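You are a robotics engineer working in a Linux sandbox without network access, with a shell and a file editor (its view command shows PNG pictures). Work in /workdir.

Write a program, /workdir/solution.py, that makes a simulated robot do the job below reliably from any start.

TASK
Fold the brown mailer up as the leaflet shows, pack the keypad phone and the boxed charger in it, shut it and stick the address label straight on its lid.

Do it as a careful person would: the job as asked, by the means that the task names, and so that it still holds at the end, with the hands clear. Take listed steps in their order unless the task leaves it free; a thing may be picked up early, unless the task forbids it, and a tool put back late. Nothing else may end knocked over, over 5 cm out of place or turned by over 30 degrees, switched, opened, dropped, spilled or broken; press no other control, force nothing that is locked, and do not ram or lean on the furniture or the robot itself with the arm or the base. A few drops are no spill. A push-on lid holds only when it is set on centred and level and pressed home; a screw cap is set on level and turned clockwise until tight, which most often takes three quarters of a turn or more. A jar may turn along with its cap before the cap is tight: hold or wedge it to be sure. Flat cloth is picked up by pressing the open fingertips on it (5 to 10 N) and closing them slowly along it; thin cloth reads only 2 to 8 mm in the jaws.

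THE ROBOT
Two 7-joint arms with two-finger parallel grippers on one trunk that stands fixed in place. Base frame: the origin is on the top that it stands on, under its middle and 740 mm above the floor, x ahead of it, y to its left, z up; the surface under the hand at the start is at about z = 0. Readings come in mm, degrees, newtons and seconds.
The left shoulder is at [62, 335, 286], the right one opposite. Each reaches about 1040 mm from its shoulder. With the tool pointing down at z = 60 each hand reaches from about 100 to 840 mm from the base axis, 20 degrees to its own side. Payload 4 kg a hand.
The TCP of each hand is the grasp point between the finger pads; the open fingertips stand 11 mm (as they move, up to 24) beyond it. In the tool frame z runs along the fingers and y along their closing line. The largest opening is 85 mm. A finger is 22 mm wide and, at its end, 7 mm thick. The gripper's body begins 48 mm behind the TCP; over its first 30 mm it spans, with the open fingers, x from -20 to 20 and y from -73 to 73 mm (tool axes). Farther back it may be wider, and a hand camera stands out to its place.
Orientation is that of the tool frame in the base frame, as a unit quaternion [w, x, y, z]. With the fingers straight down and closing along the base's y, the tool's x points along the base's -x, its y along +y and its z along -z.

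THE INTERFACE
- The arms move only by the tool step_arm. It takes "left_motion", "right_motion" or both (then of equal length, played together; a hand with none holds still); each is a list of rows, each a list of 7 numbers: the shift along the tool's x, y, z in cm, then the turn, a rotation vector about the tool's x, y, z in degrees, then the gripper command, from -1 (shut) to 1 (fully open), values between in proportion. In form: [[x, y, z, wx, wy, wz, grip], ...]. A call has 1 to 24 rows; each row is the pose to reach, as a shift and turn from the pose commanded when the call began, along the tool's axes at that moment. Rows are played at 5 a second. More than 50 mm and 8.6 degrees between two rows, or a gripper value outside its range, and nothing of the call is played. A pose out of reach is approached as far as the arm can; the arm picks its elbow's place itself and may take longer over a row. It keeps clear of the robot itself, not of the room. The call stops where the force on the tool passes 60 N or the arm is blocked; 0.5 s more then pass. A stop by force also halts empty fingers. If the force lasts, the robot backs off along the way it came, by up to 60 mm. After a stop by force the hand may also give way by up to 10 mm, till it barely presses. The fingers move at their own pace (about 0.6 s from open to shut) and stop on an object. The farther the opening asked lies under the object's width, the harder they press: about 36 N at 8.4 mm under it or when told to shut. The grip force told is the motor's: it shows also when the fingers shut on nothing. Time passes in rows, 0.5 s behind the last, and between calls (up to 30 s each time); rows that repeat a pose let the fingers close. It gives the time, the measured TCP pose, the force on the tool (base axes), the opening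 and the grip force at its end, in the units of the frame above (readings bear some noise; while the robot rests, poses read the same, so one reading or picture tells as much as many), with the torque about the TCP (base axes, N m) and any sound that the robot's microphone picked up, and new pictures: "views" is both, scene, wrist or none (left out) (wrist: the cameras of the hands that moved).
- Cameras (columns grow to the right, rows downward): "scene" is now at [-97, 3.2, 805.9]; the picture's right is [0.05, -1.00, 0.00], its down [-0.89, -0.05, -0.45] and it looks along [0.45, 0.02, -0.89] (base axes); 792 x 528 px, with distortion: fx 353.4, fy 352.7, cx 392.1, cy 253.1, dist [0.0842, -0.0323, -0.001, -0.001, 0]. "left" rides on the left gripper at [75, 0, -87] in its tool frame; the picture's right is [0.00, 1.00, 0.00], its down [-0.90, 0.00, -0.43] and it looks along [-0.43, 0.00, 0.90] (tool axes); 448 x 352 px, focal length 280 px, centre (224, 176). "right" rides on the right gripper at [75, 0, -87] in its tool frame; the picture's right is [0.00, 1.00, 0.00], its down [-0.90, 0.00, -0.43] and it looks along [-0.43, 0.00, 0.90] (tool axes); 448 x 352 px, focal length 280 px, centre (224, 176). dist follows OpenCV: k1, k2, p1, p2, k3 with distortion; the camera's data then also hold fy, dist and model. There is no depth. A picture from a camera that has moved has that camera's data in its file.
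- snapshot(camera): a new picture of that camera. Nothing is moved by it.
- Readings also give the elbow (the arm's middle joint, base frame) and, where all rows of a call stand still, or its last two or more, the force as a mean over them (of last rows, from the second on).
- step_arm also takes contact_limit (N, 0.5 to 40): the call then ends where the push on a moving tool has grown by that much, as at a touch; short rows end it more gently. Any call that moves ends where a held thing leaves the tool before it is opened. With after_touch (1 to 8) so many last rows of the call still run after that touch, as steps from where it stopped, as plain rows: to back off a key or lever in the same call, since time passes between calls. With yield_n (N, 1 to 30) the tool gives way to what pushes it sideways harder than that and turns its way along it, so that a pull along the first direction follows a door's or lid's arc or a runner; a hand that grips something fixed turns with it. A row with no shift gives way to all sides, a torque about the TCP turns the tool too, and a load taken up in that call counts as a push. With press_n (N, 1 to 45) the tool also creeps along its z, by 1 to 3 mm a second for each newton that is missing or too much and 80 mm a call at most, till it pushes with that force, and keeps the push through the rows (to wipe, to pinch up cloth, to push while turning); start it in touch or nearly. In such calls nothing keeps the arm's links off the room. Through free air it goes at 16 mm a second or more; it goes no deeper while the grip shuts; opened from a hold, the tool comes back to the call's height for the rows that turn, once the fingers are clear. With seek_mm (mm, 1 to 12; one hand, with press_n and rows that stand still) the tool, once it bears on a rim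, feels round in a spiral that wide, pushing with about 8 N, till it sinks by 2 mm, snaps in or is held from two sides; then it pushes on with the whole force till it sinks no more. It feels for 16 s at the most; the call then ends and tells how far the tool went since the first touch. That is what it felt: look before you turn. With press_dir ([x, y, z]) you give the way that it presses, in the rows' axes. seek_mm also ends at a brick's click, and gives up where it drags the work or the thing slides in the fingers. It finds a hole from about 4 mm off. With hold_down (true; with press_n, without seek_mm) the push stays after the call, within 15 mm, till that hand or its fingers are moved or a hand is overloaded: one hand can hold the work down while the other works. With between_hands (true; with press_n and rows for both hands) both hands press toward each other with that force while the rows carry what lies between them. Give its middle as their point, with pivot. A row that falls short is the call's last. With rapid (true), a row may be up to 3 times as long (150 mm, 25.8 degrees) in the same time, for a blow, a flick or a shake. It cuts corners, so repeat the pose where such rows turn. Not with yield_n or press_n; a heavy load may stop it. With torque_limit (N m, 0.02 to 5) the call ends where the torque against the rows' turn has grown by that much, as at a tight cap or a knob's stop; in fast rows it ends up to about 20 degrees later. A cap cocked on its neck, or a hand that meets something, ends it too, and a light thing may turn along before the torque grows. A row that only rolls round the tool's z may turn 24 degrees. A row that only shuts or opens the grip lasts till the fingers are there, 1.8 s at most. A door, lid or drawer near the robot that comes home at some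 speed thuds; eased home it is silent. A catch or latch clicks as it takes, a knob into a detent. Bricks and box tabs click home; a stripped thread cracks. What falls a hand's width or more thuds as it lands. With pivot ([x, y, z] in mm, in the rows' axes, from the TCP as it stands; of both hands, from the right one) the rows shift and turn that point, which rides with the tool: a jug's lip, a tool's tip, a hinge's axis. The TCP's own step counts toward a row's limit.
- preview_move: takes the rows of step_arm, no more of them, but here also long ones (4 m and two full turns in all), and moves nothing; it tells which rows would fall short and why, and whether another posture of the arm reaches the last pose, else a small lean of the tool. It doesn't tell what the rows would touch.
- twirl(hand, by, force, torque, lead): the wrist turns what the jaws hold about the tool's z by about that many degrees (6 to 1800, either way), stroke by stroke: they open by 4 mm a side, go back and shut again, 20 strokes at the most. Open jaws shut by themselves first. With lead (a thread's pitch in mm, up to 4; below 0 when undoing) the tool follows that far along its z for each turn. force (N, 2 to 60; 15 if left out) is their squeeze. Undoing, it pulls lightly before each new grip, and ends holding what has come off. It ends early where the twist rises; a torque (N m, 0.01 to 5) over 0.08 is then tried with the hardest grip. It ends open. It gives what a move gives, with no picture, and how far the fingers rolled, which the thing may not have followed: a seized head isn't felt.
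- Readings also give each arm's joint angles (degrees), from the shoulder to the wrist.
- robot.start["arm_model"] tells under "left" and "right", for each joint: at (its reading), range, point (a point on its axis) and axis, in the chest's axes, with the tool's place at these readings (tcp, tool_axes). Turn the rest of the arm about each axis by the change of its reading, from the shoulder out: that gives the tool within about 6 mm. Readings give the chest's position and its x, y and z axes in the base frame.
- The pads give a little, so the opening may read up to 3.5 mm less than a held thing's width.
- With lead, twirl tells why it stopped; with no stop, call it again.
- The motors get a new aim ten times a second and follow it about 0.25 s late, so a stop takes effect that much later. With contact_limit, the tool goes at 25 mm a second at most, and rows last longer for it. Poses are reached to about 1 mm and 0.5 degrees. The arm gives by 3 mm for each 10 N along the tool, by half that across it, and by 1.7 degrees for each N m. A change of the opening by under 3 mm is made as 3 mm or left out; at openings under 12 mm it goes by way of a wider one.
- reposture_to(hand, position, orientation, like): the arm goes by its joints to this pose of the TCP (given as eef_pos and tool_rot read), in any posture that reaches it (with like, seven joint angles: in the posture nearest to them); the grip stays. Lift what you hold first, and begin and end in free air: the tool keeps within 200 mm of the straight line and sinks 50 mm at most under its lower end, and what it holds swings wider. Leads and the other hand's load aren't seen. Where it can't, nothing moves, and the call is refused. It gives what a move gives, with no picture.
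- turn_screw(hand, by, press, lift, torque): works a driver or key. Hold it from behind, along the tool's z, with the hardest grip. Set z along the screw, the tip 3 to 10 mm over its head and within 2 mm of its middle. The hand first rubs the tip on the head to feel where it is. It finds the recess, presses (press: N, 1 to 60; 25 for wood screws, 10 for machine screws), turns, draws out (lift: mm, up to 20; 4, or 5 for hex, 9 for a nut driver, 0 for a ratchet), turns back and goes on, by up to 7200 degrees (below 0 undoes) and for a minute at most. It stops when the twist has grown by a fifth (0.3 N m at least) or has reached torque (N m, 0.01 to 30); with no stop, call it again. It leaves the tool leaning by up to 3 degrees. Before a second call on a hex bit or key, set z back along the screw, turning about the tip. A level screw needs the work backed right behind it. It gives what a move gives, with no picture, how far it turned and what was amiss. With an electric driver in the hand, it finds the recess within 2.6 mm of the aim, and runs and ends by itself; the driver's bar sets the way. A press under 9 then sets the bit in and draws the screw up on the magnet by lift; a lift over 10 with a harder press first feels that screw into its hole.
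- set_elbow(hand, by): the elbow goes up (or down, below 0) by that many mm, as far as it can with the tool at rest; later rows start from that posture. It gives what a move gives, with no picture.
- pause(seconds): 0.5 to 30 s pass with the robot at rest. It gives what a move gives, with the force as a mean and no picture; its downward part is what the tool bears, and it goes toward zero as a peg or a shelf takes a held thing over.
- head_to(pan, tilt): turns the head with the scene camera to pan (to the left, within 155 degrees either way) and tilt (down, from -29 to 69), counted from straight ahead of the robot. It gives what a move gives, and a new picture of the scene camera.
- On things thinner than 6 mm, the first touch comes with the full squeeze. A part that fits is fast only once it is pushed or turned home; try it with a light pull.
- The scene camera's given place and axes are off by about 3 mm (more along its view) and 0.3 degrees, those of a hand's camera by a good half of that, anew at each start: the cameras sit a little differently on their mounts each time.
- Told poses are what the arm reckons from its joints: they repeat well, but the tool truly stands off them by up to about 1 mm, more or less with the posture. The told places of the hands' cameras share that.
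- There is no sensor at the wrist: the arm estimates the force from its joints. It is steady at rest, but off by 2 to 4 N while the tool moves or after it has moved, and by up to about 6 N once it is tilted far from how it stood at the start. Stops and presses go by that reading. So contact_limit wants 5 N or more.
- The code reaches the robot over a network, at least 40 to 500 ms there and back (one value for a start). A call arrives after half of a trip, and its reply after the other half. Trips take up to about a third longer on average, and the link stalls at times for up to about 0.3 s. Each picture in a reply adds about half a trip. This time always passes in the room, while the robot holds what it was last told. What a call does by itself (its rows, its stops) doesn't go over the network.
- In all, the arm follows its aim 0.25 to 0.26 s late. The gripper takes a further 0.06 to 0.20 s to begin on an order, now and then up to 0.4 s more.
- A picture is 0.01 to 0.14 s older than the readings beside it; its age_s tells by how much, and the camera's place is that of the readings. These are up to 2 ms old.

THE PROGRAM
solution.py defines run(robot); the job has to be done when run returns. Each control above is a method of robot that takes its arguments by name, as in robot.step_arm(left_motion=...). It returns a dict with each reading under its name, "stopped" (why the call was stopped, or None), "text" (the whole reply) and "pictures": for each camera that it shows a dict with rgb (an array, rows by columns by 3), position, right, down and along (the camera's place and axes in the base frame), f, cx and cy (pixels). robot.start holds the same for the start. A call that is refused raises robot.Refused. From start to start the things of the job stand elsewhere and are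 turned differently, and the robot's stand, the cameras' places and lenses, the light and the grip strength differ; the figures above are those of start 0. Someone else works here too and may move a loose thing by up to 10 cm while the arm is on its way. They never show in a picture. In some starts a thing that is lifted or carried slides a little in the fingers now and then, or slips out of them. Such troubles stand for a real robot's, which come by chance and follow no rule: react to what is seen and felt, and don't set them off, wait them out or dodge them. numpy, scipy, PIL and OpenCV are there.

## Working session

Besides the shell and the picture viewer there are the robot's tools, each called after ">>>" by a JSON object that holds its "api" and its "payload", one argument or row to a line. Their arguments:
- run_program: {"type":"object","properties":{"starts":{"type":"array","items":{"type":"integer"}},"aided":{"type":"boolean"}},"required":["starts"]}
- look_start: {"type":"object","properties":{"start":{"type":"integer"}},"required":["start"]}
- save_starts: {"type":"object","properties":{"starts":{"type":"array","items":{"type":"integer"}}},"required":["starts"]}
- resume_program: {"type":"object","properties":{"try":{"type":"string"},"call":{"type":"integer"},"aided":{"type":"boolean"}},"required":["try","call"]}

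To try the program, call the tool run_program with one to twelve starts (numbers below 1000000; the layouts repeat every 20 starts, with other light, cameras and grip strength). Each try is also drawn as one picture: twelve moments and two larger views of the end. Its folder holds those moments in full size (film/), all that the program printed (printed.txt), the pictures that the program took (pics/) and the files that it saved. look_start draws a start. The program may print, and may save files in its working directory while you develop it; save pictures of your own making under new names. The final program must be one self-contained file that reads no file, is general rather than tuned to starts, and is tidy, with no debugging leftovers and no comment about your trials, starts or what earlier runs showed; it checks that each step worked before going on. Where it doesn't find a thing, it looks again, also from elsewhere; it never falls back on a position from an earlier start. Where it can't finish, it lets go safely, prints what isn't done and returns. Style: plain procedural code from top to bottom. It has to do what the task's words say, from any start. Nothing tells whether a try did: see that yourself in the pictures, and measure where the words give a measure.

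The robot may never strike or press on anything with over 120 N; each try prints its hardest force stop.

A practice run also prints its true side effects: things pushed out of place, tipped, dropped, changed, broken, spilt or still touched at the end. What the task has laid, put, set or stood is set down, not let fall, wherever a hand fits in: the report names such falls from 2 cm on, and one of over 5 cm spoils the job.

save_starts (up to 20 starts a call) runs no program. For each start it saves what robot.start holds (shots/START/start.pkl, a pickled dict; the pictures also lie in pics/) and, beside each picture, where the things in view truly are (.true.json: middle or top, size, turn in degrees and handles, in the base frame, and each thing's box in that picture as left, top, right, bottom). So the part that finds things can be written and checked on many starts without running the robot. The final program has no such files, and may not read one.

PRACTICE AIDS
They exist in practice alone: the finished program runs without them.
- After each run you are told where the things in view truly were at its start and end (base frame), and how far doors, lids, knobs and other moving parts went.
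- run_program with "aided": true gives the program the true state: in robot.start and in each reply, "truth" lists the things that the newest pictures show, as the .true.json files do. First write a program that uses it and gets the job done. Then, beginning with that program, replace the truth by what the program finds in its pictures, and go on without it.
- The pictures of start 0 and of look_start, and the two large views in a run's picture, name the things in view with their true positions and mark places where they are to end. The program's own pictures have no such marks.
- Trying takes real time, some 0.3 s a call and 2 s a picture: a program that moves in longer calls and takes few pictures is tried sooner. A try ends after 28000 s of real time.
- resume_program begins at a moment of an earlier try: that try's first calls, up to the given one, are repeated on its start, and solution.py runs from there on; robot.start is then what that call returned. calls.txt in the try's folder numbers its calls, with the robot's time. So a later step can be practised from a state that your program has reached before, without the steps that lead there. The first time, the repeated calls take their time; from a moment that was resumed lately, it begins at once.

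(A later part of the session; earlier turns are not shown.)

```bash
cd /workdir && cat dev/p2_move.py
```

```text
# -------------------------------------------------------------------- motion

def call(control, **arguments):
    try:
        reply = getattr(state["robot"], control)(**arguments)
    except state["robot"].Refused as refusal:
        raise Trouble(str(refusal))
    if "left_eef_pos" in reply:
        state["reading"] = reply
    state["clicks"] += reply["text"].count("click")
    return reply


def pause(seconds):
    call("pause", seconds=seconds)


def measured(hand):
    w, x, y, z = state["reading"][hand + "_tool_rot"]
    return vec(*state["reading"][hand + "_eef_pos"]), Rotation.from_quat([x, y, z, w]).as_matrix()


def force(hand):
    return vec(*state["reading"][hand + "_force"])


def width(hand):
    return state["reading"][hand + "_width"]


def aim(hand):
    """The pose and opening that the hand was last told."""
    return state["aim"][hand]


def row(start, pose):
    shift = start[1].T @ (pose[0] - start[0]) / 10
    spin = np.degrees(Rotation.from_matrix(start[1].T @ pose[1]).as_rotvec())
    return [*map(float, shift), *map(float, spin), float(np.clip(pose[2] / 42.5 - 1, -1, 1))]


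def elbow_drift(hand):
    """How far the elbow has swung from straight up."""
    return np.linalg.norm(posture(hand, *measured(hand))[1] - state["reading"][hand + "_elbow"])


def elbow_room(hand, poses):
    return distance(posture(hand, *stacked(poses)[:2])[1], state["walls"]).min() - max(LINK_RADII)


def safe_rows(hand, poses, in_air):
    """Raise an elbow that has swung too far for its room. Tells how many rows it can then be left to itself."""
    room = elbow_room(hand, poses)
    if elbow_drift(hand) > np.clip(room / 2, 45, 75):
        call("set_elbow", hand=hand, by=80)
    swings = [3 * angle_between(poses[0][1], pose[1]) + np.linalg.norm(pose[0] - poses[0][0]) / 4 for pose in poses[1:]]
    return max(1, np.count_nonzero(np.maximum.accumulate(swings) < np.clip(room * 0.6, 30, 75 if in_air else 150)))


def straighten(hand):
    """Swing the elbow of a hand in free air back to straight up. The farther it has to go, the more the hand sways."""
    most = 1e3 if high(aim(hand))[0][2] < aim(hand)[0][2] + 1 else 100
    if np.clip(elbow_room(hand, [aim(hand)]) / 5, 18, 40) < elbow_drift(hand) < most:
        swing(hand, aim(hand))


def move(ways, mm=45, degrees=8, may_stop=False, **options):
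    """Take each hand through its list of poses, in step with the other. Tells whether a touch stopped it."""
    paths = {hand: [] for hand in ways}
    for k in range(max(map(len, ways.values()))):
        legs = {hand: ((paths[hand] or [aim(hand)])[-1], way[min(k, len(way) - 1)]) for hand, way in ways.items()}
        count = max(max(np.linalg.norm(b[0] - a[0]) / mm, angle_between(a[1], b[1]) / degrees) for a, b in legs.values())
        count = max(1, int(np.ceil(count - 1e-6)))
        for hand, (a, b) in legs.items():
            paths[hand] += [blend(a, b, (i + 1) / count) for i in range(count)]
    while any(paths.values()):
        count = min(safe_rows(hand, [aim(hand), *path[:24]], "rapid" in options) for hand, path in paths.items())
        reply = call("step_arm", **{hand + "_motion": [row(aim(hand), pose) for pose in path[:count]]
                                    for hand, path in paths.items()}, **options)
        stopped = reply["stopped"] or ("a pose was out of reach" if "out of reach" in reply["text"] else "")
        state["aim"].update({hand: path[count - 1] for hand, path in paths.items()})
        if stopped:
            rest_of_way = {hand: paths.get(hand, [aim(hand)] * count) for hand in HANDS}
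            state["aim"].update({hand: (*measured(hand), aim(hand)[2]) for hand in (HANDS if reply["stopped"] else paths)})
            if "left the tool" in stopped and not state["load"]:
                done = int(reply["text"].split("stopped in row ")[1].split()[0]) - 1
                return move({hand: way[done:] for hand, way in rest_of_way.items()}, mm, degrees, may_stop, **options)
            check(may_stop, stopped)
            return True
        for hand in paths:
            del paths[hand][:count]
            if "rapid" in options:
                straighten(hand)
    return False


def fly(ways):
    move(ways, mm=75, degrees=12, rapid=True)


def swing(hand, pose):
    """Go by the joints to a pose, with the elbow up."""
    x, y, z, w = map(float, Rotation.from_matrix(pose[1]).as_quat())
    reply = call("reposture_to", hand=hand, position=[float(v) for v in pose[0]], orientation=[w, x, y, z],
                 like=[float(v) for v in posture(hand, *pose[:2])[0]])
    state["aim"][hand] = (*(measured(hand) if reply["stopped"] else pose[:2]), aim(hand)[2])
    check(not reply["stopped"], reply["stopped"])


def ceiling():
    """The height at which the hands pass over the mailer and the feeder, with what they carry."""
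    hanging = {"phone": 15, "charger": 15, "label": 60}.get(state["load"], 0)
    return max(80, mailer((0, 0, 0), state["folds"])[..., 2].max()) + 25 + hanging


def high(pose):
    lowest = ((pose[0] + HAND_BALLS[:, :3] @ pose[1].T)[:, 2] - HAND_BALLS[:, 3]).min()
    return shifted(pose, UP * max(0, ceiling() - lowest))


def azimuth(pose):
    """The side of the hand on which its camera stands."""
    return np.degrees(np.arctan2(pose[1][1, 0], pose[1][0, 0]))


def rolls_far(a, b):
    return abs(np.degrees(Rotation.from_matrix(a[1].T @ b[1]).as_rotvec()[2])) > 35


def passed(hand, a, b):
    """The poses between two others: by the joints where the tool rolls far, else in a straight line."""
    if rolls_far(a, b):
        return list(zip(*pose_of(hand, np.linspace(posture(hand, *a[:2])[0], posture(hand, *b[:2])[0], 14)[1:]), [0] * 13))
    return [blend(a, b, t) for t in np.linspace(0, 1, 10)[1:]]


def route(hand, start, goal, other):
    """The room on the best way from one high pose to another past the other hand, and that way."""
    def room(way):
        legs = [(passed(hand, a, b), not rolls_far(a, b)) for a, b in zip([start] + way, way)]
        return min(enough, *[clearance({hand: stacked(poses), OTHER[hand]: other}, solids, hand, straight).min()
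                             for poses, straight in legs], clearance({hand: way[0]}, []))

    solids = furniture() + [solid((0, 0, 0), [[0, 0, 1, ceiling() - 45]])]
    enough = min(25, clearance({hand: goal, OTHER[hand]: other}, solids, hand) - 2,
                 clearance({hand: start, OTHER[hand]: other}, solids, hand, False) - 2)
    if room([goal]) >= enough:
        return enough, [goal]
    middle = blend(start, goal, 0.5)
    vias = [high((point + UP * z, tool(camera), start[2])) for point in grid((340, 200 * HANDS[hand]), (110, 240), 110)
            for z in (230, 340) for camera in (azimuth(start), azimuth(goal), 0)]
    vias += [shifted(pose, UP * z) for z in (0, 70, 150) for pose in (middle, (goal[0], *start[1:]), (start[0], *goal[1:]))]
    via = max(vias, key=lambda via: room([via, goal]) - np.linalg.norm(via[0] - middle[0]) / 60
              - (angle_between(start[1], via[1]) + angle_between(via[1], goal[1])) / 60)
    return max(((room(way), way) for way in ([goal], [via, goal])), key=lambda option: option[0])


def cross(hand, way):
    for pose in way:
        if rolls_far(aim(hand), pose):
            swing(hand, pose)
        else:
            fly({hand: [opened(pose, aim(hand)[2])]})


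def routes(goals):
    """The order in which the hands best cross to their goals, as (room, hand, way) for each."""
    def in_order(order):
        poses, plan = {hand: aim(hand) for hand in HANDS}, []
        for hand in order:
            room, way = route(hand, poses[hand], high(goals[hand]), poses[OTHER[hand]])
            plan.append((room, hand, way))
            poses[hand] = way[-1]
        return plan

    return max(map(in_order, permutations(goals)), key=lambda plan: min(room - 2 * len(way) for room, _, way in plan))


def fly_if_apart(goals):
    ways = {hand: [goal] for hand, goal in goals.items()
            if np.linalg.norm(goal[0] - aim(hand)[0]) + angle_between(goal[1], aim(hand)[1]) + abs(goal[2] - aim(hand)[2]) > 1}
    if ways:
        fly(ways)


def travel(goals):
    """Lift the hands, take them across one after the other and come down on the goals."""
    fly_if_apart({hand: high(aim(hand)) for hand in goals})
    plan = routes(goals)
    if len(plan) == 2 and min(plan)[0] < 5:
        make_way(plan[0][1], [goals[plan[0][1]]])
        plan = routes(goals)
    check(min(plan)[0] > -25, "there is no clear way for the arm")
    for _, hand, way in plan:
        if np.linalg.norm(way[-1][0] - aim(hand)[0]) + angle_between(way[-1][1], aim(hand)[1]) > 1:
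            cross(hand, way)
    fly_if_apart(goals)


def perch(hand, near, busy=()):
    """A high waiting pose near a point, clear of the furniture, of the other hand and of its poses to come."""
    places = [(point + UP * z, tool(camera), 0) for point in grid(near, (180, 180), 45) for z in (255, 330)
              for camera in (0, azimuth(aim(hand)))]
    room = clearance({hand: stacked(places), OTHER[hand]: stacked([aim(OTHER[hand]), *busy], 1)}, furniture(), only=hand)
    cost = [np.linalg.norm(p - [*near, 255]) / 8 + (angle_between(R, tool(0)) + angle_between(R, aim(hand)[1]) / 2) / 30
            for p, R, _ in places]
    return high(places[np.argmax(np.minimum(room.min(0), 50) - cost)])


def make_way(hand, poses):
    """Take the other hand out of the way of this one's poses to come, unless it is well clear of them."""
    other = OTHER[hand]
    busy = [*poses, *map(high, poses), *passed(hand, high(aim(hand)), high(poses[0]))]
    fly_if_apart({other: high(aim(other))})
    if clearance({other: aim(other), hand: stacked(busy)}, [], only=other).min() < 35:
        travel({other: perch(other, (330, 340 * HANDS[other]), busy)})


def rest():
    """Bring both hands to where their cameras overlook the work."""
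    goals = {}
    for hand, side in HANDS.items():
        goals[hand] = perch(hand, (370, 225 * side), list(goals.values()))
    travel(goals)
```

```bash
cd /workdir && cat dev/p3_see.py
```

```text
# -------------------------------------------------------------------- seeing

def load_balls():
    """Balls (x, y, z, radius), in the tool's frame, that cover what is carried."""
    if state["load"] == "label":
        p, R, _ = corner_grip(state["lay"][1], 0, 0, 90)
        return [(*(vec(x, 46, z) - p) @ R, 27) for x in (-42, -14, 14, 42) for z in (13, 42, 71)]
    return [(x, 0, 22, 33) for x in (-10, 15, 40, 70)] if state["load"] == "phone" else [(0, 0, 16, 48)]


def robot_balls():
    """Balls (x, y, z, radius) that cover the robot as it stands, with its fingers and what they carry."""
    balls = [(-10, 0, z, 42) for z in range(0, 200, 40)]
    for hand, side in HANDS.items():
        (p, R), half = measured(hand), width(hand) / 2
        fingers = [(0, s * (half + out), reach(2 * half) - back, r) for s in (1, -1)
                   for out, back, r in ((3, 6, 14), (4, 20, 15), (8, 35, 17), (17, 50, 21), (24, 66, 24))]
        if state["load"] in (*SIZES, "label") and state["source"][0] == hand:
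            fingers += load_balls()
        balls += [(*(p + R @ ball[:3]), ball[3]) for ball in np.r_[fingers, HAND_BALLS[4:] * [1, 1, 1, 1.15]]]
        joints = [SHOULDER * [1, side, 0], SHOULDER * [1, side, 1], vec(*state["reading"][hand + "_elbow"]), p - R[:, 2] * HAND]
        balls += [(*point, 64) for a, b in zip(joints, joints[1:]) for point in np.linspace(a, b, 9)]
    return np.array(balls)


def white_balance(picture):
    """The colour of grey things in a camera's pictures, as logarithms."""
    colours = np.log(picture["rgb"][picture["rgb"].max(2) > 70] + 4.0)
    colours, grey = colours - colours[:, 1:2], vec(-0.01, 0, -0.1)
    for _ in range(3):
        grey = np.median(colours[np.linalg.norm(colours - grey, axis=1) < 0.16], axis=0)
    return grey


def view_of(camera, picture, mask_robot=True):
    """A picture without distortion, as maps of tints that are NaN where the robot hides the room."""
    f, centre, rgb = picture["f"], vec(picture["cx"], picture["cy"]) - 0.5, picture["rgb"].astype(np.float32)
    lens = [np.array([[f, 0, centre[0]], [0, fy, centre[1]], [0, 0, 1]]) for fy in (picture.get("fy", f), f)]
    rgb, shown = (cv2.GaussianBlur(cv2.undistort(image, lens[0], vec(*picture.get("dist", [0] * 5)), None, lens[1]), (0, 0), 0.7)
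                  for image in (rgb, np.ones(rgb.shape[:2], np.float32)))
    axes = np.array([picture["right"], picture["down"], picture["along"]], float).T
    place = picture["position"] + axes @ state["mount"][camera]
    hidden = shown < 0.9
    if mask_robot:
        rays = np.dstack([*(np.mgrid[:rgb.shape[0], :rgb.shape[1]][::-1, ::2, ::2] - centre[:, None, None]),
                          np.full(hidden[::2, ::2].shape, f)]) @ axes.T
        balls = robot_balls() - [*place, 0]
        tangents = (balls[:, :3] ** 2).sum(1) - balls[:, 3] ** 2
        cones = balls[tangents > 0, :3] / np.sqrt(tangents[tangents > 0, None])
        hidden |= np.kron((rays @ cones.T).max(2) > np.linalg.norm(rays, axis=2), np.ones((2, 2), bool))
    red, green, blue = np.moveaxis(np.log(rgb + 4) - state["grey"][camera], 2, 0)
    tints = {"brown": np.clip((red - blue - 0.26) / 0.24, -0.75, 0.25), "green": (green - red) / 0.4,
             "mat": np.clip((green - red) / 0.2 - 0.8, -0.4, 1.2) * (red - blue < 0.2), "white": blue / 0.3, "dark": -green / 0.5,
             "slate": np.clip((blue - green) / 0.08, -0.5, 1.05) - green / 2.2, "unbrown": np.clip((blue - red) / 0.3, -2, -0.3)}
    return {"place": place, "axes": axes, "f": f, "centre": centre, "camera": camera,
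            **{name: np.where(hidden, np.nan, tint).astype(np.float32) for name, tint in tints.items()}}


def look(*cameras):
    return [view_of(camera, call("snapshot", camera=camera)["pictures"][camera]) for camera in cameras]


def pixels(view, points):
    local = (points - view["place"]) @ view["axes"]
    return view["centre"] + view["f"] * local[..., :2] / np.where(local[..., 2:] > 15, local[..., 2:], np.nan)


def sample(image, at):
    """An image's values at a table of pixels; NaN outside it."""
    return cv2.remap(image, np.nan_to_num(at, nan=-9).astype(np.float32), None, cv2.INTER_LINEAR, borderValue=np.nan)


def silhouette(view, parts):
    """The mask that convex parts cover in a view, and their outlines as pairs of point numbers."""
    mask, edges = np.zeros(view["dark"].shape, np.float32), [np.zeros((0, 2), int)]
    for k, part in enumerate(pixels(view, parts).astype(np.float32)):
        ahead = np.flatnonzero(~np.isnan(part[:, 0]))
        if len(ahead) > 2:
            ring = ahead[cv2.convexHull(part[ahead], returnPoints=False)[:, 0]]
            cv2.fillConvexPoly(mask, np.int32(part[ring] * 16), 1, shift=4)
            edges.append(k * len(part) + np.c_[ring, np.roll(ring, -1)])
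    return mask, np.concatenate(edges)


def edge_gaps(view, tint, shapes, mm):
    """Along the outline of the first shape: how far out the edge of a tint lies (NaN where there is none within
    mm), and how far out the outline of each other shape lies. Both are in mm at the shape's distance."""
    mask, edges = silhouette(view, shapes[0])
    ends = pixels(view, shapes.reshape(len(shapes), -1, 3))[:, edges]
    along = ends[0, :, 1] - ends[0, :, 0]
    lengths = np.hypot(*along.T)
    stations = np.arange(2.5, lengths.sum(), 5)
    edge = np.searchsorted(lengths.cumsum(), stations)
    share = ((lengths.cumsum()[edge] - stations) / lengths[edge])[:, None]
    points, normals = ends[:, edge, 0] * share + ends[:, edge, 1] * (1 - share), along[edge, ::-1] * [1, -1] / lengths[edge, None]
    if not len(edge):
        return np.zeros(0), np.zeros((0, len(shapes) - 1))

    def across(image, steps):
        return sample(image, points[0, :, None] + normals[:, None] * np.asarray(steps)[:, None])

    scale = view["f"] / np.linalg.norm(shapes[0][0].mean(0) - view["place"])
    steps = np.arange(-1 - round(max(3, mm * scale)), 2 + round(max(3, mm * scale)))
    drop = across(view[tint], steps - 1.5) - across(view[tint], steps + 1.5)
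    shown = (across(mask, [1.8, 4]).sum(1) < 0.5) & ~np.isnan(across(view[tint], [-4, 0, 4]).sum(1))
    peaks = (drop[:, 1:-1] >= drop[:, :-2]) & (drop[:, 1:-1] > drop[:, 2:]) & (drop[:, 1:-1] > 0.3)
    best = np.where(peaks, np.minimum(drop[:, 1:-1], 0.9) * (1 - 0.6 * abs(steps[1:-1]) / steps[-1]), 0).argmax(1)
    a, b, c = (drop[np.arange(len(best)), best + i] for i in range(3))
    gaps = np.where(peaks.any(1), steps[best + 1] + 0.5 * (c - a) / np.maximum(2 * b - a - c, 1e-6), np.nan)
    return gaps[shown] / scale, ((points[1:] - points[0]) * normals).sum(2).T[shown] / scale


def fit(shape, guess, spread, views, tint, ranges=(12, 8, 4, 2.5, 2.5)):
    """Adjust a shape's values till its outline lies on the edges of a tint. Also tells, for each view, at how
    many points the outline met an edge and at how many it did not."""
    values, prior = vec(*guess), np.diag(vec(*spread) ** -2)
    for mm in ranges:
        shapes = np.array([shape(values + nudge) for nudge in np.eye(len(values) + 1)[:, 1:] / 100])
        normal, pull, matches = prior.copy(), prior @ (guess - values), []
        for view in views:
            gaps, slopes = edge_gaps(view, tint, shapes, mm)
            found = ~np.isnan(gaps + slopes.sum(1))
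            weights = (0.01 if view["camera"] == "scene" else 0.1) / (1 + (1.5 * gaps[found] / mm) ** 2) ** 2
            normal += 1e4 * slopes[found].T * weights @ slopes[found]
            pull += 1e2 * slopes[found].T * weights @ gaps[found]
            matches.append((found.sum(), (~found).sum()))
        values += np.linalg.solve(normal, pull)
    return values, np.array(matches)


def prism(corners, low, high):
    """Points round the foot and the top of a convex polygon; as many for every polygon."""
    ring = np.array([*corners, corners[0]], float)
    stations = np.sort(np.r_[:len(corners), np.linspace(0, len(corners), 26 - len(corners))[1:-1]])
    x, y = (np.interp(stations, range(len(ring)), ring[:, i]) for i in (0, 1))
    return np.concatenate([np.c_[x, y, 0 * x + z] for z in (low, high)])


def oblong(x0, x1, y0, y1):
    return [(x0, y0), (x1, y0), (x1, y1), (x0, y1)]


def aim_camera(hand, picture):
    """Find how a hand's camera sits on its mount, from where it shows the dark faces of the open finger pads."""
    (p, R), half = measured(hand), width(hand) / 2
    face = vec((12.7, -38), (12.7, -4.6), (11.4, -1.8), (8.5, -0.6), (-6.1, -0.6), (-9, -1.8), (-10.3, -4.6), (-10.3, -38))
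    pads = p + np.array([prism(face + [0, reach(2 * half)], y, y)[:, [0, 2, 1]] for y in (half, -half)]) @ R.T
    view = view_of(hand, picture, mask_robot=False)
    state["mount"][hand] = fit(lambda off: pads - view["axes"] @ off, (0, 0, 0), (1.5, 1.5, 2), [view], "dark", (5, 5, 3, 2))[0]


def panels():
    """The blank's panels, each with the panel that it hangs on, its crease (point, way out) and its outline."""
    table = {"base": (None, None, None, oblong(-98.2, 98.2, -54, 54)),
             "front wall": ("base", (0, -54), (0, -1), oblong(-94.8, 94.8, -54, -117)),
             "back wall": ("base", (0, 54), (0, 1), oblong(-94.8, 94.8, 54, 117)),
             "lid": ("back wall", (0, 117), (0, 1), oblong(-87.3, 87.3, 117, 221.4)),
             "flap": ("lid", (0, 221.4), (0, 1), [(82.5, 221.4), (82.5, 262), (77, 273.5), (65, 279),
                                                 (-65, 279), (-77, 273.5), (-82.5, 262), (-82.5, 221.4)])}
    ear = vec((94.8, 57), (144, 57), (144, 98), (120, 113), (94.8, 115))
    wing = vec((87.3, 119), (97, 120), (117, 129), (130, 144), (141, 163), (141, 196), (87.3, 215))
    for side in (1, -1):
        for name, parent, outline in (("front ear", "front wall", ear * [1, -1]), ("back ear", "back wall", ear),
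                                      ("wing", "lid", wing), ("outer", "base", oblong(98.2, 161.3, -55.5, 55.5)),
                                      ("top", ("outer", side), oblong(161.3, 168.2, -55.5, 55.5)),
                                      ("inner", ("top", side), oblong(168.2, 228.5, -51, 51))):
            outline = vec(*outline) * [side, 1]
            table[name, side] = (parent, outline[0], (side, 0), outline)
    return {name: (parent, hinge, out, prism(outline, 0, 3)) for name, (parent, hinge, out, outline) in table.items()}


PANELS = panels()


def mailer(spot, folds):
    """The panels' points with the mailer at a spot and its creases folded by these angles."""
    frames = {"base": (yawed(spot[2]), vec(spot[0], spot[1], 0))}
    for name, (parent, hinge, out, _) in list(PANELS.items())[1:]:
        (R, p), hinge, bend = frames[parent], vec(*hinge, 1.5), turn([out[1], -out[0], 0], folds.get(name, 0))
        frames[name] = R @ bend, p + R @ (hinge - bend @ hinge)
    return np.array([PANELS[name][3] @ R.T + p for name, (R, p) in frames.items()])


def search(marks, views, origins, step, yaws):
    """The best matches for a pattern of marks, each as its score (above 0 where it shows) and its spot.

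    A mark is a tint with a row of points that have it and, mostly, a row of neighbours that have it less."""
    def best(origins, yaw):
        score = 0
        for view, (tint, *rows) in product(views, marks):
            values = [sample(view[tint], pixels(view, origins[:, None] + row @ yawed(yaw).T)) for row in rows]
            score += np.nan_to_num(np.clip(values[0] - values[1] - 0.5, -1, 0.5) if rows[1:] else values[0]).mean(1)
        return score.max() / len(marks), (*origins[score.argmax(), :2], yaw)

    leads = sorted(best(origins, yaw) for yaw in yaws)[-10:]
    return sorted((max(best(grid(spot, (step, step), step / 3), spot[2] + yaws.step * share)
                       for share in (-0.4, -0.2, 0, 0.2, 0.4)) for _, spot in leads), reverse=True)


def rim(tint, x0, x1, y0, y1, z, gap, sides=range(4)):
    """The mark for the sides of an oblong that has a tint."""
    rows = [vec(*oblong(x0 + g, x1 - g, y0 + g, y1 - g)) for g in (gap, -gap)]
    return (tint, *(np.array([(*(row[i] + (row[(i + 1) % 4] - row[i]) * t), z) for i in sides for t in (0.2, 0.4, 0.6, 0.8)])
                    for row in rows))


PHONE = [(56, 16), (49, 23.5), (-49, 23.5), (-56, 16), (-56, -16), (-49, -23.5), (49, -23.5), (56, -16)]
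FEEDER_TOP, LID_TOP = 75, 64
LOOKS = {"label": ("white", prism(oblong(-55, 55, -46, 46), FEEDER_TOP, FEEDER_TOP), 6, range(0, 360, 8)),
         "stuck label": ("white", prism(oblong(-55, 55, -46, 46), LID_TOP, LID_TOP), 6, range(0, 180, 6)),
         "phone": ("slate", prism(PHONE, 3, 16), 8, range(0, 180, 10)),
         "packed phone": ("unbrown", prism(PHONE, 6, 19), 6, range(0, 180, 10)),
         "charger": ("white", prism(oblong(-37, 37, -22, 10.5), 24, 24), 6, range(0, 360, 10))}
MARKS = {"label": [rim("white", -55, 55, -46, 46, FEEDER_TOP, 5), rim("dark", -60, 60, 46, 96, FEEDER_TOP, 9)],
         "stuck label": [rim("white", -55, 55, -46, 46, LID_TOP, 4)],
         "phone": [rim("slate", -58, 58, -26, 26, 12, 10), rim("slate", -56.5, 56.5, -24, 24, 12, 3.5)],
         "packed phone": [rim("unbrown", -56.5, 56.5, -24, 24, 15, 5)],
         "charger": [rim("white", -37, 37, -22, 10.5, 24, 6), rim("green", -37, 37, 10.5, 22, 24, 5.5, [0])]}


def find_mat(views):
    """The spots that the nearly square mat may have, given that the table faces the robot."""
    marks = [rim("green", -227, 227, -227, 227, 0, 22), ("mat", grid((0, 0), (207, 207), 46))]
    score, spot = search(marks, views, grid((400, 0), (160, 320), 18), 18, range(0, 90, 4))[0]
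    check(score > 0.2, "the mat was not found")
    corners = prism(oblong(-220, 220, -234, 234), 0, 0)
    return [tuple(fit(lambda v: placed(v, corners)[None], (*spot[:2], yaw), (20, 20, 20), views, "green", (24, 16, 10, 6, 4))[0])
            for yaw in wrap(spot[2] + 90 * np.arange(4)) if abs(yaw) < 65]


def find(name, views, centre, extent, solids=()):
    """The spot of a thing within an extent round a centre and outside some solids, or None."""
    tint, points, step, yaws = LOOKS[name]
    origins, sightings = grid(centre, extent, step), []
    for score, spot in search(MARKS[name], views, origins[distance(origins, solids) > 0], step, yaws):
        for _ in range(2):
            spot, matches = fit(lambda v: placed(v, points)[None], spot, (20, 20, 20), views, tint, (9, 6, 4, 2.5))
        found, missed = matches.sum(0)
        sightings.append((convincing(score, found, missed), (found - 3 * missed) * (1 + score), tuple(spot)))
    return max(sightings)[2] if max(sightings)[0] else None


def convincing(score, found, missed):
    return score > 0.05 and found > max(3 * missed, 20, 6 / score)


def seek(name, likely):
    """Look for a thing from where the hands are, then from one place after another, the likeliest first."""
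    places = sorted(grid((330, 80), (110, 500), 200)[:, :2], key=lambda place: np.linalg.norm(place - likely[:2]))
    for place in [None] + places[:8]:
        if place is not None:
            hand = "left" if place[1] > 0 else "right"
            make_way(hand, [(vec(*place, 255), tool(0), 0)])
            travel({hand: perch(hand, place)})
        spot = find(name, look(*HANDS, "scene"), (340, 0.6 * likely[1]), (300, 520), furniture(feeder=name != "label"))
        if spot:
            state[name] = spot
            return
    raise Trouble(f"the {name} was not found")


CONTENTS = prism(oblong(-60, 60, -45, 45), 3, LID_TOP)


def brown_vote(views, more, less=None):
    """How far, from -1 to 1, the brown in the pictures bears out one shape against another or against none."""
    votes = []
    for view in views:
        mask = silhouette(view, more)[0]
        weights = 2 * mask - cv2.dilate(mask, np.ones((15, 15))) if less is None else mask - silhouette(view, less)[0]
        if less is None and len(state["locked"]) == 2:
            weights *= 1 - silhouette(view, placed(state["box"], CONTENTS)[None])[0]
        votes.append((weights * np.sign(view["brown"] + 0.25))[weights != 0])
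    votes = np.concatenate(votes)
    return np.nansum(votes) / max(300, np.count_nonzero(~np.isnan(votes)))


def fit_mailer(views, spread=(5, 5, 2), proof=0.1):
    """Bring the mailer's spot and the angles of its folded creases up to date, with a fold that has just set."""
    folds, hoped = state["folds"], {**state["folds"], **state["pending"]}
    if state["pending"] and brown_vote(views, mailer(state["box"], hoped), mailer(state["box"], folds)) > proof:
        folds = hoped
    values, matches = fit(lambda v: mailer(v[:3], dict(zip(folds, v[3:]))), (*state["box"], *folds.values()),
                          (*spread, *[5] * len(folds)), views, "brown")
    pending = {} if folds is hoped else state["pending"]
    spot, folds = tuple(values[:3]), dict(zip(folds, values[3:]))
    check(agrees(views, mailer(spot, folds), matches), "the mailer is not where it was")
    state.update(box=spot, folds=folds, pending=pending)
    parts, scene = mailer(spot, folds), views[-1]
    state["mount"]["scene"] += fit(lambda off: parts - scene["axes"] @ off, (0, 0, 0), (8, 8, 8), [scene], "brown")[0]


def agrees(views, parts, matches):
    found, missed = matches.sum(0)
    return found > max(30, 1.2 * missed) and brown_vote(views, parts) > 0.5


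def locate(*hands):
    fit_mailer(look(*hands, "scene"))


def confirm(*hands):
    """Make sure that the pictures do not speak against the fold just made."""
    fit_mailer(look(*hands, "scene"), proof=-0.1)
    check(not state["pending"], f"the fold did not set: {[*state['pending']]}")


def search_mailer(views):
    parts = [part for name, part in zip(PANELS, mailer((0, 0, 0), state["folds"])) if name[0] != "top"]
    points = np.concatenate([0.35 * part.mean(0) + 0.65 * part[:24:4] for part in parts])
    state["box"] = search([("brown", points)], views, grid((350, 60), (250, 390), 12), 12, range(0, 360, 6))[0][1]
    fit_mailer(views, (20, 20, 10))
```

```bash
cd /workdir && cat dev/p4_fold.py
```

```text
# ------------------------------------------------- holding and sliding the card

FRONT, BACK = -90, 90
WALL_REST = 80
ENDS = {"front wall": (-54, -1, 63), "flap": (221.4, 1, 57.6)}
ORIGINS = grid((365, 15), (195, 345), 15)


def box(pose):
    """A pose in the mailer's frame, in the base frame."""
    return on(state["box"], pose)


def angle(panel):
    return state["folds"].get(panel, 0)


def hand_at(side):
    return "left" if side > 0 else "right"


def half_extent(direction, R):
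    """How far the shut fingertips reach out from their middle in a direction."""
    return 11 * abs(direction @ R[:, 0]) + 6 * abs(direction @ R[:, 1])


def approach(goals):
    """Bring hands to poses in the mailer's frame, and look whether it still lies where it did."""
    if len(goals) == 1:
        make_way(*[(hand, [box(pose)]) for hand, pose in goals.items()][0])
    before = state["box"]
    travel({hand: box(pose) for hand, pose in goals.items()})
    locate(*goals)
    check(np.hypot(*vec(*before[:2]) - state["box"][:2]) < 15, "the mailer has moved")


def hold_pose(u, v, R, gap=0):
    return tips([u, v, 3 + gap + half_extent(UP, R)], R)


def hold(hand, u, v, R, newtons=35):
    """Press the card down on the table with the shut fingertips."""
    touch = box(hold_pose(u, v, R))
    give = touch[1] @ np.diag([0.25, 0.25, 0.43]) @ touch[1].T @ -UP
    move({hand: [touch, shifted(touch, give * newtons)]}, mm=12)
    missing = newtons - force(hand)[2]
    if abs(missing) > 8:
        move({hand: [shifted(aim(hand), give * np.clip(missing, -15, 25))]}, mm=6)
    check(force(hand)[2] > newtons / 2, "the holding hand found no support")


def let_go(hand):
    move({hand: [shifted(aim(hand), UP * 26)]}, mm=13)


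def end_grip(name, camera=0):
    return tips([0, ENDS[name][0], 28], tool(camera))


def way_off(grip):
    """The open hand's way off an upright end that a grip is on: up, and out past the flap of an upright lid."""
    out, dodge = np.sign(grip[0][1]), 26 if state["locked"] and angle("lid") > -12 else 6
    return [opened(shifted(grip, vec(0, out * v, z)), 38) for v, z in ((3, 0), (6, 44), (dodge, 54), (dodge, 68))]


def pinch(hand, grip):
    """Come down astride an upright end and shut the fingers on it."""
    move({hand: [box(pose) for pose in way_off(grip)[::-1] + [opened(grip, 38)]]}, mm=30)
    move({hand: [box(grip)]})
    check(1 < width(hand) < 6, "the fingers did not close on the card")


def release(hand, grip):
    move({hand: [box(grip)]})
    move({hand: [box(opened(grip, 38))]})
    move({hand: [box(pose) for pose in way_off(grip)]}, mm=30)


def outline(folds):
    """Points round the card, with the room for fingers at its sides."""
    return np.concatenate([mailer((0, 0, 0), folds)[:, 24::4].reshape(-1, 3), [(0, -66, 0)]])


def plan_slide(goal, points, handle):
    """The hand, its camera's side and the row of spots through which the mailer slides best to a goal."""
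    start, origins, options = state["box"], ORIGINS, []
    hops = ((origins[:, None] - origins) ** 2).sum(-1) / 40
    firsts = [yaw for yaw in goal[2] + wrap(start[2] - goal[2]) + vec(-360, 0, 360) if abs(yaw - goal[2]) < 240]
    for hand, camera, first in product(HANDS, (0, 180), firsts):
        yaws = np.r_[[first] * 3, np.linspace(first, goal[2], int(abs(goal[2] - first) // 15) + 4), [goal[2]] * 3]
        stances = [{hand: pose} for pose in (end_grip(handle, camera), way_off(end_grip(handle, camera))[-1])]
        cost, links = ((origins[:, :2] - start[:2]) ** 2).sum(1) / 40, []
        for yaw in yaws:
            fixed, things = (room_at(origins, yaw, points, stances, solids) for solids in (furniture(), loose_solids()))
            cost = cost + np.maximum(0, 25 - fixed) ** 2 * 4 + np.clip(20 - things, 0, 30) ** 2 / 4
            links.append((cost + hops).argmin(1))
            reached, cost = cost, (cost + hops).min(1)
        reached = reached + ((origins[:, :2] - goal[:2]) ** 2).sum(1) / 40
        index = [reached.argmin()]
        for link in links[-2::-1]:
            index.insert(0, link[index[0]])
        ends = min(clearance({hand: on(spot, stance[hand])}, furniture()) for spot in (start, goal) for stance in stances)
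        spots = [(*origins[i, :2], yaw) for i, yaw in zip(index, yaws)] + [goal]
        rolls = abs(wrap(first + camera)) + abs(wrap(goal[2] + camera))
        options.append((reached.min() + max(0, 15 - ends) ** 2 * 20 + rolls / 2, hand, camera, spots))
    return min(options)[1:]


def slide(goal, fingertips):
    """Take the mailer by an upright end and slide it to a spot, clearing the way and the place for the fingertips."""
    handle, points = "front wall" if "front wall" in state["folds"] else "flap", outline(state["folds"])
    hand, camera, spots = plan_slide(goal, points, handle)
    make_room(np.concatenate([placed(spot, points) for spot in spots] + [placed(goal, fingertips)]))
    grip = end_grip(handle, camera)
    make_way(hand, [box(grip)] + [on(spot, grip) for spot in spots])
    approach({hand: way_off(grip)[-1]})
    pinch(hand, grip)
    state["load"] = "mailer"
    move({hand: [on(spot, shifted(grip, UP)) for spot in spots]}, mm=30, degrees=4)
    state.update(box=goal, load=None)
    release(hand, grip)
    locate(hand)


def arrange(yaw, stances, other_room=lambda origins, yaw: 99):
    """Unless the mailer lies near a yaw with room for the card and the hands' stances, slide it to where it does."""
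    def room(origins, yaw):
        return np.minimum(room_at(origins, yaw, points, stances, furniture()), other_room(origins, yaw))

    points, options = outline(state["folds"]), []
    fingertips = [pose[0] for stance in stances for pose in stance.values()]
    for swerve in range(-40, 31, 10):
        fixed, things = room(ORIGINS, yaw + swerve), room_at(ORIGINS, yaw + swerve, points, stances, loose_solids())
        score = np.minimum(fixed, 30) + 0.15 * np.clip(things, -20, 25) - abs(swerve) / 5
        score -= np.linalg.norm(ORIGINS - [400, 0, 0], axis=1) / 40
        options.append((score.max(), fixed[score.argmax()], (*ORIGINS[score.argmax(), :2], yaw + swerve)))
    _, best, goal = max(options)
    swerve = wrap(state["box"][2] - yaw)
    if -45 < swerve < 35 and room(vec([*state["box"][:2], 0]), yaw + swerve) > min(15, best - 8):
        make_room(placed(state["box"], np.r_[points, fingertips]))
    else:
        slide(goal, fingertips)


# ------------------------------------------------------- the ends and the lid

def pusher(hinge, out, degrees, length, overlap, R, opening=0, y=0):
    """The pose in which a fingertip bears on the outside of a panel that stands at an angle."""
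    c, s = cos_sin(degrees)
    along, normal, finger = out * c + UP * s, out * s - UP * c, -R[:, 2]
    edge = hinge + along * length + normal * 1.5
    if finger @ normal < 0:
        across = unit(out - finger * (out @ finger))
        point = edge - finger * overlap + across * half_extent(across, R)
    else:
        point = edge - along * overlap + normal * half_extent(normal, R)
    point[2] = max(point[2], 1.5 + half_extent(UP, R))
    return tips(point, R, opening, y)


def on_edge(hinge, out, degrees, radius, R):
    """The pose in which the fingertips' inner corner is on an arc round a crease."""
    c, s = cos_sin(degrees)
    return tips(hinge * [1, 1, 0] + out * (half_extent(out, R) + radius * c) + UP * (radius * s - 2 + half_extent(UP, R)), R)


def peel(hand, hinge, out, length, R):
    """Lift a flat panel by the friction on its edge, till its crease takes a set. Tells whether the edge held."""
    def at(degrees, squeeze):
        return box(on_edge(hinge, out, degrees, length - squeeze, R))

    def push():
        return (force(hand) - slack) @ yawed(state["box"][2]) @ out

    move({hand: [shifted(at(0, -12), UP * 25), shifted(at(0, -9), UP * 4), at(0, -9)]}, mm=25)
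    slack = force(hand)
    move({hand: [at(0, -1), at(0, 8), at(0, 8)]}, mm=12)
    squeeze = 8 + np.clip((15 - push()) / 2.3, -2, 6)
    move({hand: [at(degrees, squeeze) for degrees in range(0, 51, 5)]}, mm=7)
    held = push() > 6
    move({hand: [at(50, -20)]}, mm=15)
    return held


def scoop(hand, hinge, out, length, R, last, overlap=12, dwell=6):
    """Get under a panel that is off the table, push it over to an angle and let the crease set."""
    clear = hinge + out * (length + 24)
    way = [raised(tips(clear, R), aim(hand)[0][2]), tips(clear + UP * (2 + half_extent(UP, R)), R)]
    way += [pusher(hinge, out, a, length, overlap, R) for a in [*range(10, last - 5, 15), last]]
    move({hand: [box(pose) for pose in way]})
    pause(dwell)
    move({hand: [box(pusher(hinge, out, a, length, overlap, R)) for a in np.linspace(last, last / 2, 5)[1:]]})


def plan_end(name):
    """Choose hands, places and leans for raising an end panel wherever the blank lies."""
    v, way, length = ENDS[name]
    out, options = vec(0, way, 0), []
    for u in (-62, -28, 28, 62):
        hinge = vec(u, v, 1.5)
        holds = [(u, v - 78 * way, tool(camera, 32 * cos_sin(toward)[0], -32 * way * cos_sin(toward)[1]))
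                 for toward in (20, 55, 90, 125, 160) for camera in range(0, 360, 30)]
        holding = stacked([box(hold_pose(*h)) for h in holds])
        coming = {hand: clearance({hand: (holding[0][0] + UP * 85, holding[1][0])}, furniture()) for hand in HANDS}
        for worker, camera, lean in product(HANDS, (FRONT, BACK, 0, 180), (0, 20)):
            upright, leaning = tool(camera), tool(camera, 0, lean * way)
            work = [on_edge(hinge, out, 0, length + 12, upright), on_edge(hinge, out, 50, length - 10, upright)]
            work += [pusher(hinge, out, a, length, 12, leaning) for a in (50, 141)]
            work.append(tips(hinge + out * (length + 24), leaning))
            poses = {worker: stacked(map(box, work), 1), OTHER[worker]: holding}
            room = np.minimum(clearance(poses, furniture() + loose_solids()).min(0), coming[OTHER[worker]])
            rolls = abs(wrap(camera + state["box"][2])) + np.degrees(np.arccos(holding[1][0, :, 0, 0]))
            score = np.minimum(room, 25) - rolls / 20
            options.append((score.max(), worker, hinge, upright, leaning, holds[score.argmax()]))
    return max(options, key=lambda option: option[0])


def raise_end(name):
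    """Stand up the front wall or the tuck flap, while the other hand holds the blank down."""
    if name in state["folds"]:
        return
    _, worker, hinge, upright, leaning, holding = plan_end(name)
    holder, out, length = OTHER[worker], vec(0, ENDS[name][1], 0), ENDS[name][2]
    approach({holder: hold_pose(*holding, gap=15), worker: shifted(on_edge(hinge, out, 0, length + 15, upright), UP * 45)})
    hold(holder, *holding)
    check(any(peel(worker, hinge, out, length, upright) for _ in range(3)), f"the {name} did not come up")
    state["pending"] = {name: WALL_REST}
    scoop(worker, hinge, out, length, leaning, 141)
    let_go(holder)
    move({worker: [raised(aim(worker), 120)]})
    confirm(worker)


def raise_first_end():
    if not state["folds"]:
        raise_end(max(ENDS, key=lambda name: plan_end(name)[0]))


def raise_second_end():
    """Lay the blank with its lid to the left, and raise the end that still lies flat."""
    stances = [{"left": pusher(vec(0, 54, 1.5), vec(0, 1, 0), 0, 195, 0, tool(0, 0, 25))},
               {"left": end_grip("flap"), "right": hold_pose(0, -12, tool(0))}]
    for name, (v, way, length) in ENDS.items():
        hinge, out, hand, R = vec(-28, v, 1.5), vec(0, way, 0), hand_at(way), tool(0, 0, 10 * way)
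        if name not in state["folds"]:
            stances += [{hand: pose, OTHER[hand]: hold_pose(-28, v - 78 * way, tool(-60 * way, 0, -32 * way))} for pose in (
                tips(hinge + out * (length + 24), R), pusher(hinge, out, 141, length, 12, R))]
    arrange(0, stances)
    for name in ENDS:
        raise_end(name)


def raise_lid():
    """Lift the lid by its tuck flap till the back wall's crease sets, then push it up from below."""
    def lifted(degrees):
        c, s = cos_sin(degrees)
        R = tool(0, 0, -degrees / 2.5)
        return box(tips(hinge + vec(0, c, s) * 167.4 - R[:, 2] * 26.5, R))

    if "back wall" in state["folds"]:
        return
    hinge, out, holding = vec(0, 54, 1.5), vec(0, 1, 0), (0, -12, tool(0))
    approach({"right": hold_pose(*holding, gap=15), "left": way_off(end_grip("flap"))[-1]})
    hold("right", *holding, 25)
    pinch("left", end_grip("flap"))
    move({"left": [lifted(a) for a in (10, 20, 30, 40, 40, 40, 40, 30, 18)]})
    check(width("left") > 1, "the flap slipped")
    move({"left": [opened(lifted(18), 36), shifted(opened(lifted(18), 36), UP * 50)]})
    move({"left": [box(tips([0, 262, 115], tool(0, 0, 25)))]})
    state["pending"] = {"back wall": 32}
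    scoop("left", hinge, out, 169, tool(0, 0, 25), 70, overlap=14, dwell=3)
    let_go("right")
    move({"left": [box(tips([0, 250, 170], tool(0, 0, 10)))]})
    confirm(*HANDS)


def fold_back_wall():
    """Push lid and back wall over from behind, so that they spring back to upright."""
    if angle("back wall") > 60:
        return
    holding, R, hinge, out = (185, 15, tool(FRONT, 25)), tool(FRONT, -12), vec(-25, 54, 1.5), vec(0, 1, 0)
    behind, low = pusher(hinge, out, 25, 190, 22, R), pusher(hinge, out, 134, 168, 116, R)
    over = [pusher(hinge, out, a, 168, 22, R) for a in (35, 50, 65, 80, 95, 110, 125, 135)]
    folded_over = outline({**state["folds"], "back wall": 152})
    arrange(90, [{"left": hold_pose(*holding), "right": pose} for pose in (behind, high(behind), low, over[-1])],
            lambda origins, yaw: room_at(origins, yaw, folded_over, [], furniture()))
    approach({"left": hold_pose(*holding, gap=15), "right": behind})
    hold("left", *holding, 30)
    state["pending"] = {"back wall": 89, ("back ear", 1): -19, ("back ear", -1): -19}
    move({"right": [box(pose) for pose in over + [low, shifted(low, vec(0, -9, -25))]]}, mm=25)
    pause(10)
    back = [pusher(hinge, out, a, 168, 22, R) for a in (130, 110, 95, 82, 70)]
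    move({"right": [box(pose) for pose in [low, *back, tips([hinge[0], 130, 215], R)]]}, mm=35)
    let_go("left")
    confirm(*HANDS)


# ------------------------------------------------------------------ the sides

def front_grip(side, z=28):
    """The grip on the front wall that leaves room for work on one side."""
    return tips([-32 * side, -54, z], tool(90 + 90 * side, -20 * side))


def tilted_grip(side):
    """That grip leaned so that the wall's crease is slack, and lifted so that a side comes off the table."""
    hinge = vec(-32 * side, -54, 1.5)
    relaxed = swung(front_grip(side), hinge, [1, 0, 0], 16)
    return relaxed, shifted(swung(relaxed, hinge, [0, 1, 0], -3 * side), UP * 24)


def ear_pusher(side, end, degrees, R):
    """The pose in which the fingertips bear on an ear (end: -1 front, 1 back) folded in by an angle."""
    c, s = cos_sin(WALL_REST if end > 0 else 90)
    upward, inward, outward = vec(0, end * c, s), vec(0, -end * s, c), vec(side, 0, 0)
    c, s = cos_sin(degrees)
    along, normal = outward * c + inward * s, outward * s - inward * c
    return tips(vec(94.8 * side, 54 * end, 1.5) + upward * (11 + half_extent(UP, R)) + along * 34
                + normal * (1.5 + half_extent(normal, R)), R)


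def side_view(side):
    return tips([200 * side, -12, 100], tool(FRONT, 0, 15))


def look_at_side(side):
    """Stand the working hand beside the mailer, and make sure from there that the pending fold has set."""
    fly({hand_at(side): [box(side_view(side))]})
    confirm(*HANDS)


def fold_ear(side, end):
    hand, name = hand_at(side), ("back ear" if end > 0 else "front ear", side)
    if angle(name) > 45:
        return
    R = tool(FRONT, 48 * side, -8) if end > 0 else tool(FRONT, 12 * side, 0)
    behind = 14 - 0.8 * angle(name)
    start = shifted(ear_pusher(side, end, 0, R), vec(0, behind * end, 0))
    outside = shifted(start, vec(45 * side, 0, 5))
    beside = shifted(outside, vec(0, -(61 + behind) * end, 15))
    fly({hand: [box(beside)]})
    state["pending"] = {name: 90}
    way = [outside, start] + [ear_pusher(side, end, a, R) for a in range(0, 161, 20)]
    move({hand: [box(pose) for pose in way]}, mm=25)
    pause(4)
    move({hand: [box(ear_pusher(side, end, a, R)) for a in (135, 110, 85)] + [box(beside)]}, mm=25)
    look_at_side(side)


def roller(side, rise, bend, lean, opening=0):
    """The pose in which the inner finger bears on an inner wall, bent by an angle against the risen outer wall."""
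    out, R = vec(side, 0, 0), tool(FRONT, lean * side, -16)
    hinge = vec(98.2 * side, -15, 1.5) + (out * cos_sin(rise)[0] + UP * cos_sin(rise)[1]) * 63.1
    return pusher(hinge, out, rise + bend, 67, 18, R, opening, y=opening / 2 * np.sign(R[:, 1] @ -out))


def astride(side, inner, outer, z):
    """The pose with the pads at these distances from the mailer's middle, either side of a side wall."""
    return tips([(inner + outer) / 2 * side, -8 - z / 10, z], tool(FRONT, 0, -16), outer - inner)


def raise_side(side):
    """Lift the mailer a little, put a finger under a side wall and push that up till its creases set."""
    if ("outer", side) in state["folds"]:
        return
    hand, holder, (relaxed, lifted) = hand_at(side), hand_at(-side), tilted_grip(side)
    under = tips([223 * side, -4, 7], tool(FRONT, 35 * side))
    fly({hand: [box(shifted(under, vec(35 * side, 0, z))) for z in (40, 0)]})
    move({holder: [box(pose) for pose in (front_grip(side), relaxed, lifted)]}, mm=10, degrees=5)
    check(width(holder) > 1, "the front wall slipped")
    move({hand: [box(under)]}, mm=15)
    move({holder: [box(pose) for pose in (relaxed, front_grip(side), front_grip(side, z=20))]}, mm=10, degrees=5)
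    state["pending"] = {("outer", side): 37}
    steps = (4, 20, 35), (14, 26, 35), (28, 32, 35), (42, 38, 30), (58, 42, 22)
    move({hand: [box(roller(side, *step)) for step in steps]}, mm=20)
    pause(2)
    move({hand: [box(pose) for pose in (roller(side, 40, 30, 22), tips([250 * side, 0, 100], tool(FRONT, 22 * side)))]}, mm=30)
    look_at_side(side)


def nudge_back_wall(side):
    """Push the lid's wing from behind till the back wall is nearly upright, yet the wing still clears the side wall."""
    hand, R = hand_at(side), tool(FRONT, 20 * side)
    fly({hand: [box(tips([u * side, v, 128], R)) for u, v in ((215, 60), (200, 140), (112, 140))]})
    move({hand: [box(tips([112 * side, v, 128], R)) for v in (85, 71, 71, 110)]}, mm=18)
    fly({hand: [box(tips([u * side, v, 128], R)) for u, v in ((200, 125), (215, 60))]})
    state["folds"]["back wall"] = 86


def side_folds(side, outer, top, inner):
    return {("outer", side): outer, ("top", side): top, ("inner", side): inner}


def roll_side(side):
    """Raise an outer wall over the ears and roll its inner wall down against it, till its tabs find their slots."""
    def through(*steps, mm=6):
        move({hand: [box(astride(side, *step)) for step in steps]}, mm=mm, may_stop=True)

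    hand, lift = hand_at(side), 8 if state["locked"] else 0
    if ("inner", side) in state["folds"]:
        through((74, 159, 115), (74, 159, 36), (20, 103, 50), (20, 103, 61), (45, 103, 61), mm=15)
    else:
        fly({hand: [box(tips([250 * side, -8, z], tool(FRONT, 25 * side))) for z in (110, 35)]})
        steps = (20, 15, 25), (32, 25, 25), (46, 35, 25), (60, 40, 20), (72, 42, 14, 20), (84, 44, 7, 40), (93, 48, 0, 62)
        move({hand: [box(roller(side, *step)) for step in steps]}, mm=25)
        move({hand: [box(roller(side, 93, bend, 0, 62)) for bend in (66, 82)]}, mm=10)
        through((53, 113, 60))
    state["folds"].update(side_folds(side, 50, 45, 60))
    state["pending"] = side_folds(side, 90, 82, 98)
    through((54, 104, 50), (59, 102, 39), (66, 101, 29), (72, 100, 19 - lift), (78, 100, 19 - lift / 2), (84, 100, 19))
    through((92.2, 97.2, 19))
    for _ in range(4):
        if width(hand) > 11:
            through((94.7, 94.7, 19))
            pause(1.5)
    if width(hand) < 11:
        through(*[(94.7 - aim(hand)[2] / 2, 94.7 + aim(hand)[2] / 2, z) for z in (-2, -2, 10)], mm=4)
    through((82, 108, 14))
    through((82, 108, 85), mm=30)


def lock_side(side):
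    """Roll a side wall and press on its top till its tabs click home."""
    hand, tabs_home = hand_at(side), 2 * len(state["locked"])
    if angle(("outer", side)) < 75:
        roll_side(side)
        look_at_side(side)
    for depth in (53, 47):
        if depth == 53 or state["clicks"] < tabs_home + 2:
            move({hand: [box(astride(side, 95, 95, z)) for z in (95, 73)]})
            move({hand: [box(astride(side, 95, 95, depth))]}, mm=5)
            move({hand: [box(astride(side, 95, 95, 95))]}, mm=20)
    check(state["clicks"] > tabs_home, "the side wall's tabs did not click home")
    state["locked"].append(side)
    state["folds"].update({"front wall": 90, "back wall": 88})


def wing_pusher(side, u, ahead, opening):
    """The pose in which the front finger's pad is so far ahead of the upright lid, at the height of its wings."""
    c, s = cos_sin(WALL_REST + 3)
    R = turn([1, 0, 0], WALL_REST + 3 - 90) @ tool(90 - 90 * side, 55 * side)
    return tips(vec(u * side, 54, 1.5) + vec(0, c, s) * 112 + vec(0, -s, c) * (ahead - opening / 2), R, opening)


def fold_wing(side):
    """Sweep a lid wing forward and in, and squeeze it against the lid till its crease sets."""
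    hand = hand_at(side)
    if ("wing", side) in state["folds"]:
        return
    travel({hand: box(wing_pusher(side, 175, -25, 0))})
    state["pending"] = {("wing", side): 95}
    steps = (124, -25, 0), (124, 0, 0), (122, 22, 25), (114, 38, 55), (100, 42, 72), (82, 40, 72), (68, 34, 64), (56, 24, 44)
    move({hand: [box(wing_pusher(side, *step)) for step in steps]}, mm=12)
    move({hand: [box(wing_pusher(side, 55, 11.5, 13))]}, mm=3, may_stop=True)
    pause(4)
    move({hand: [box(wing_pusher(side, *step)) for step in ((58, 26, 46), (80, 34, 56), (175, 34, 56))]}, mm=25)
    confirm(*HANDS)


def bend_lid_back(side):
    """Push the lid back by the edge of its flap, out of the way of the packing."""
    hand, R = hand_at(side), tool(90 - 90 * side, 15 * side)
    travel({hand: box(tips([170 * side, -5, 200], R))})
    state["pending"] = {"lid": -23}
    fly({hand: [box(tips([40 * side, -5, z], R)) for z in (200, 160)]})
    move({hand: [box(tips([40 * side, v, 166], R)) for v in (20, 105)]}, mm=15)
    pause(4)
    move({hand: [box(tips([40 * side, 30, z], R)) for z in (166, 220)]}, mm=25)
    confirm(*HANDS)


def fold_side(side):
    """With one hand holding the front wall, fold a side's ears, its wall and its lid wing."""
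    hand, holder = hand_at(side), hand_at(-side)
    work = [tips([u * side, v, z], tool(FRONT, lean * side)) for u, v, z, lean in (
        (258, -4, 7, 35), (175, -75, 20, 12), (173, 100, 20, 48), (175, 0, 40, 48), (200, 140, 128, 20), (250, 0, 110, 25),
        (60, -45, 20, 12), (125, -75, 20, 12))]
    work += [astride(side, 60, 120, 100), astride(side, 90, 100, 10), roller(side, 4, 20, 35)]
    work += [wing_pusher(side, *step) for step in ((175, -25, 0), (124, -25, 0), (122, 22, 25), (56, 24, 44))]
    work += [side_view(side), high(wing_pusher(side, 175, -25, 0)), tips([40 * side, 0, 220], tool(90 - 90 * side, 15 * side))]
    held = [front_grip(side, z=20), high(way_off(front_grip(side))[-1]), tilted_grip(side)[1]]
    arrange(90, [{hand: pose} for pose in work] + [{holder: pose} for pose in held])
    approach({holder: way_off(front_grip(side))[-1], hand: side_view(side)})
    pinch(holder, front_grip(side))
    move({holder: [box(front_grip(side, z=19))]}, mm=5)
    state["folds"]["front wall"] = 90
    locate(*HANDS)
    if side not in state["locked"]:
        fold_ear(side, -1)
        fold_ear(side, 1)
        raise_side(side)
        if not state["locked"]:
            nudge_back_wall(side)
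        lock_side(side)
    fold_wing(side)
    if ("wing", -side) in state["folds"] and angle("lid") > -12:
        bend_lid_back(side)
    release(holder, front_grip(side))
```

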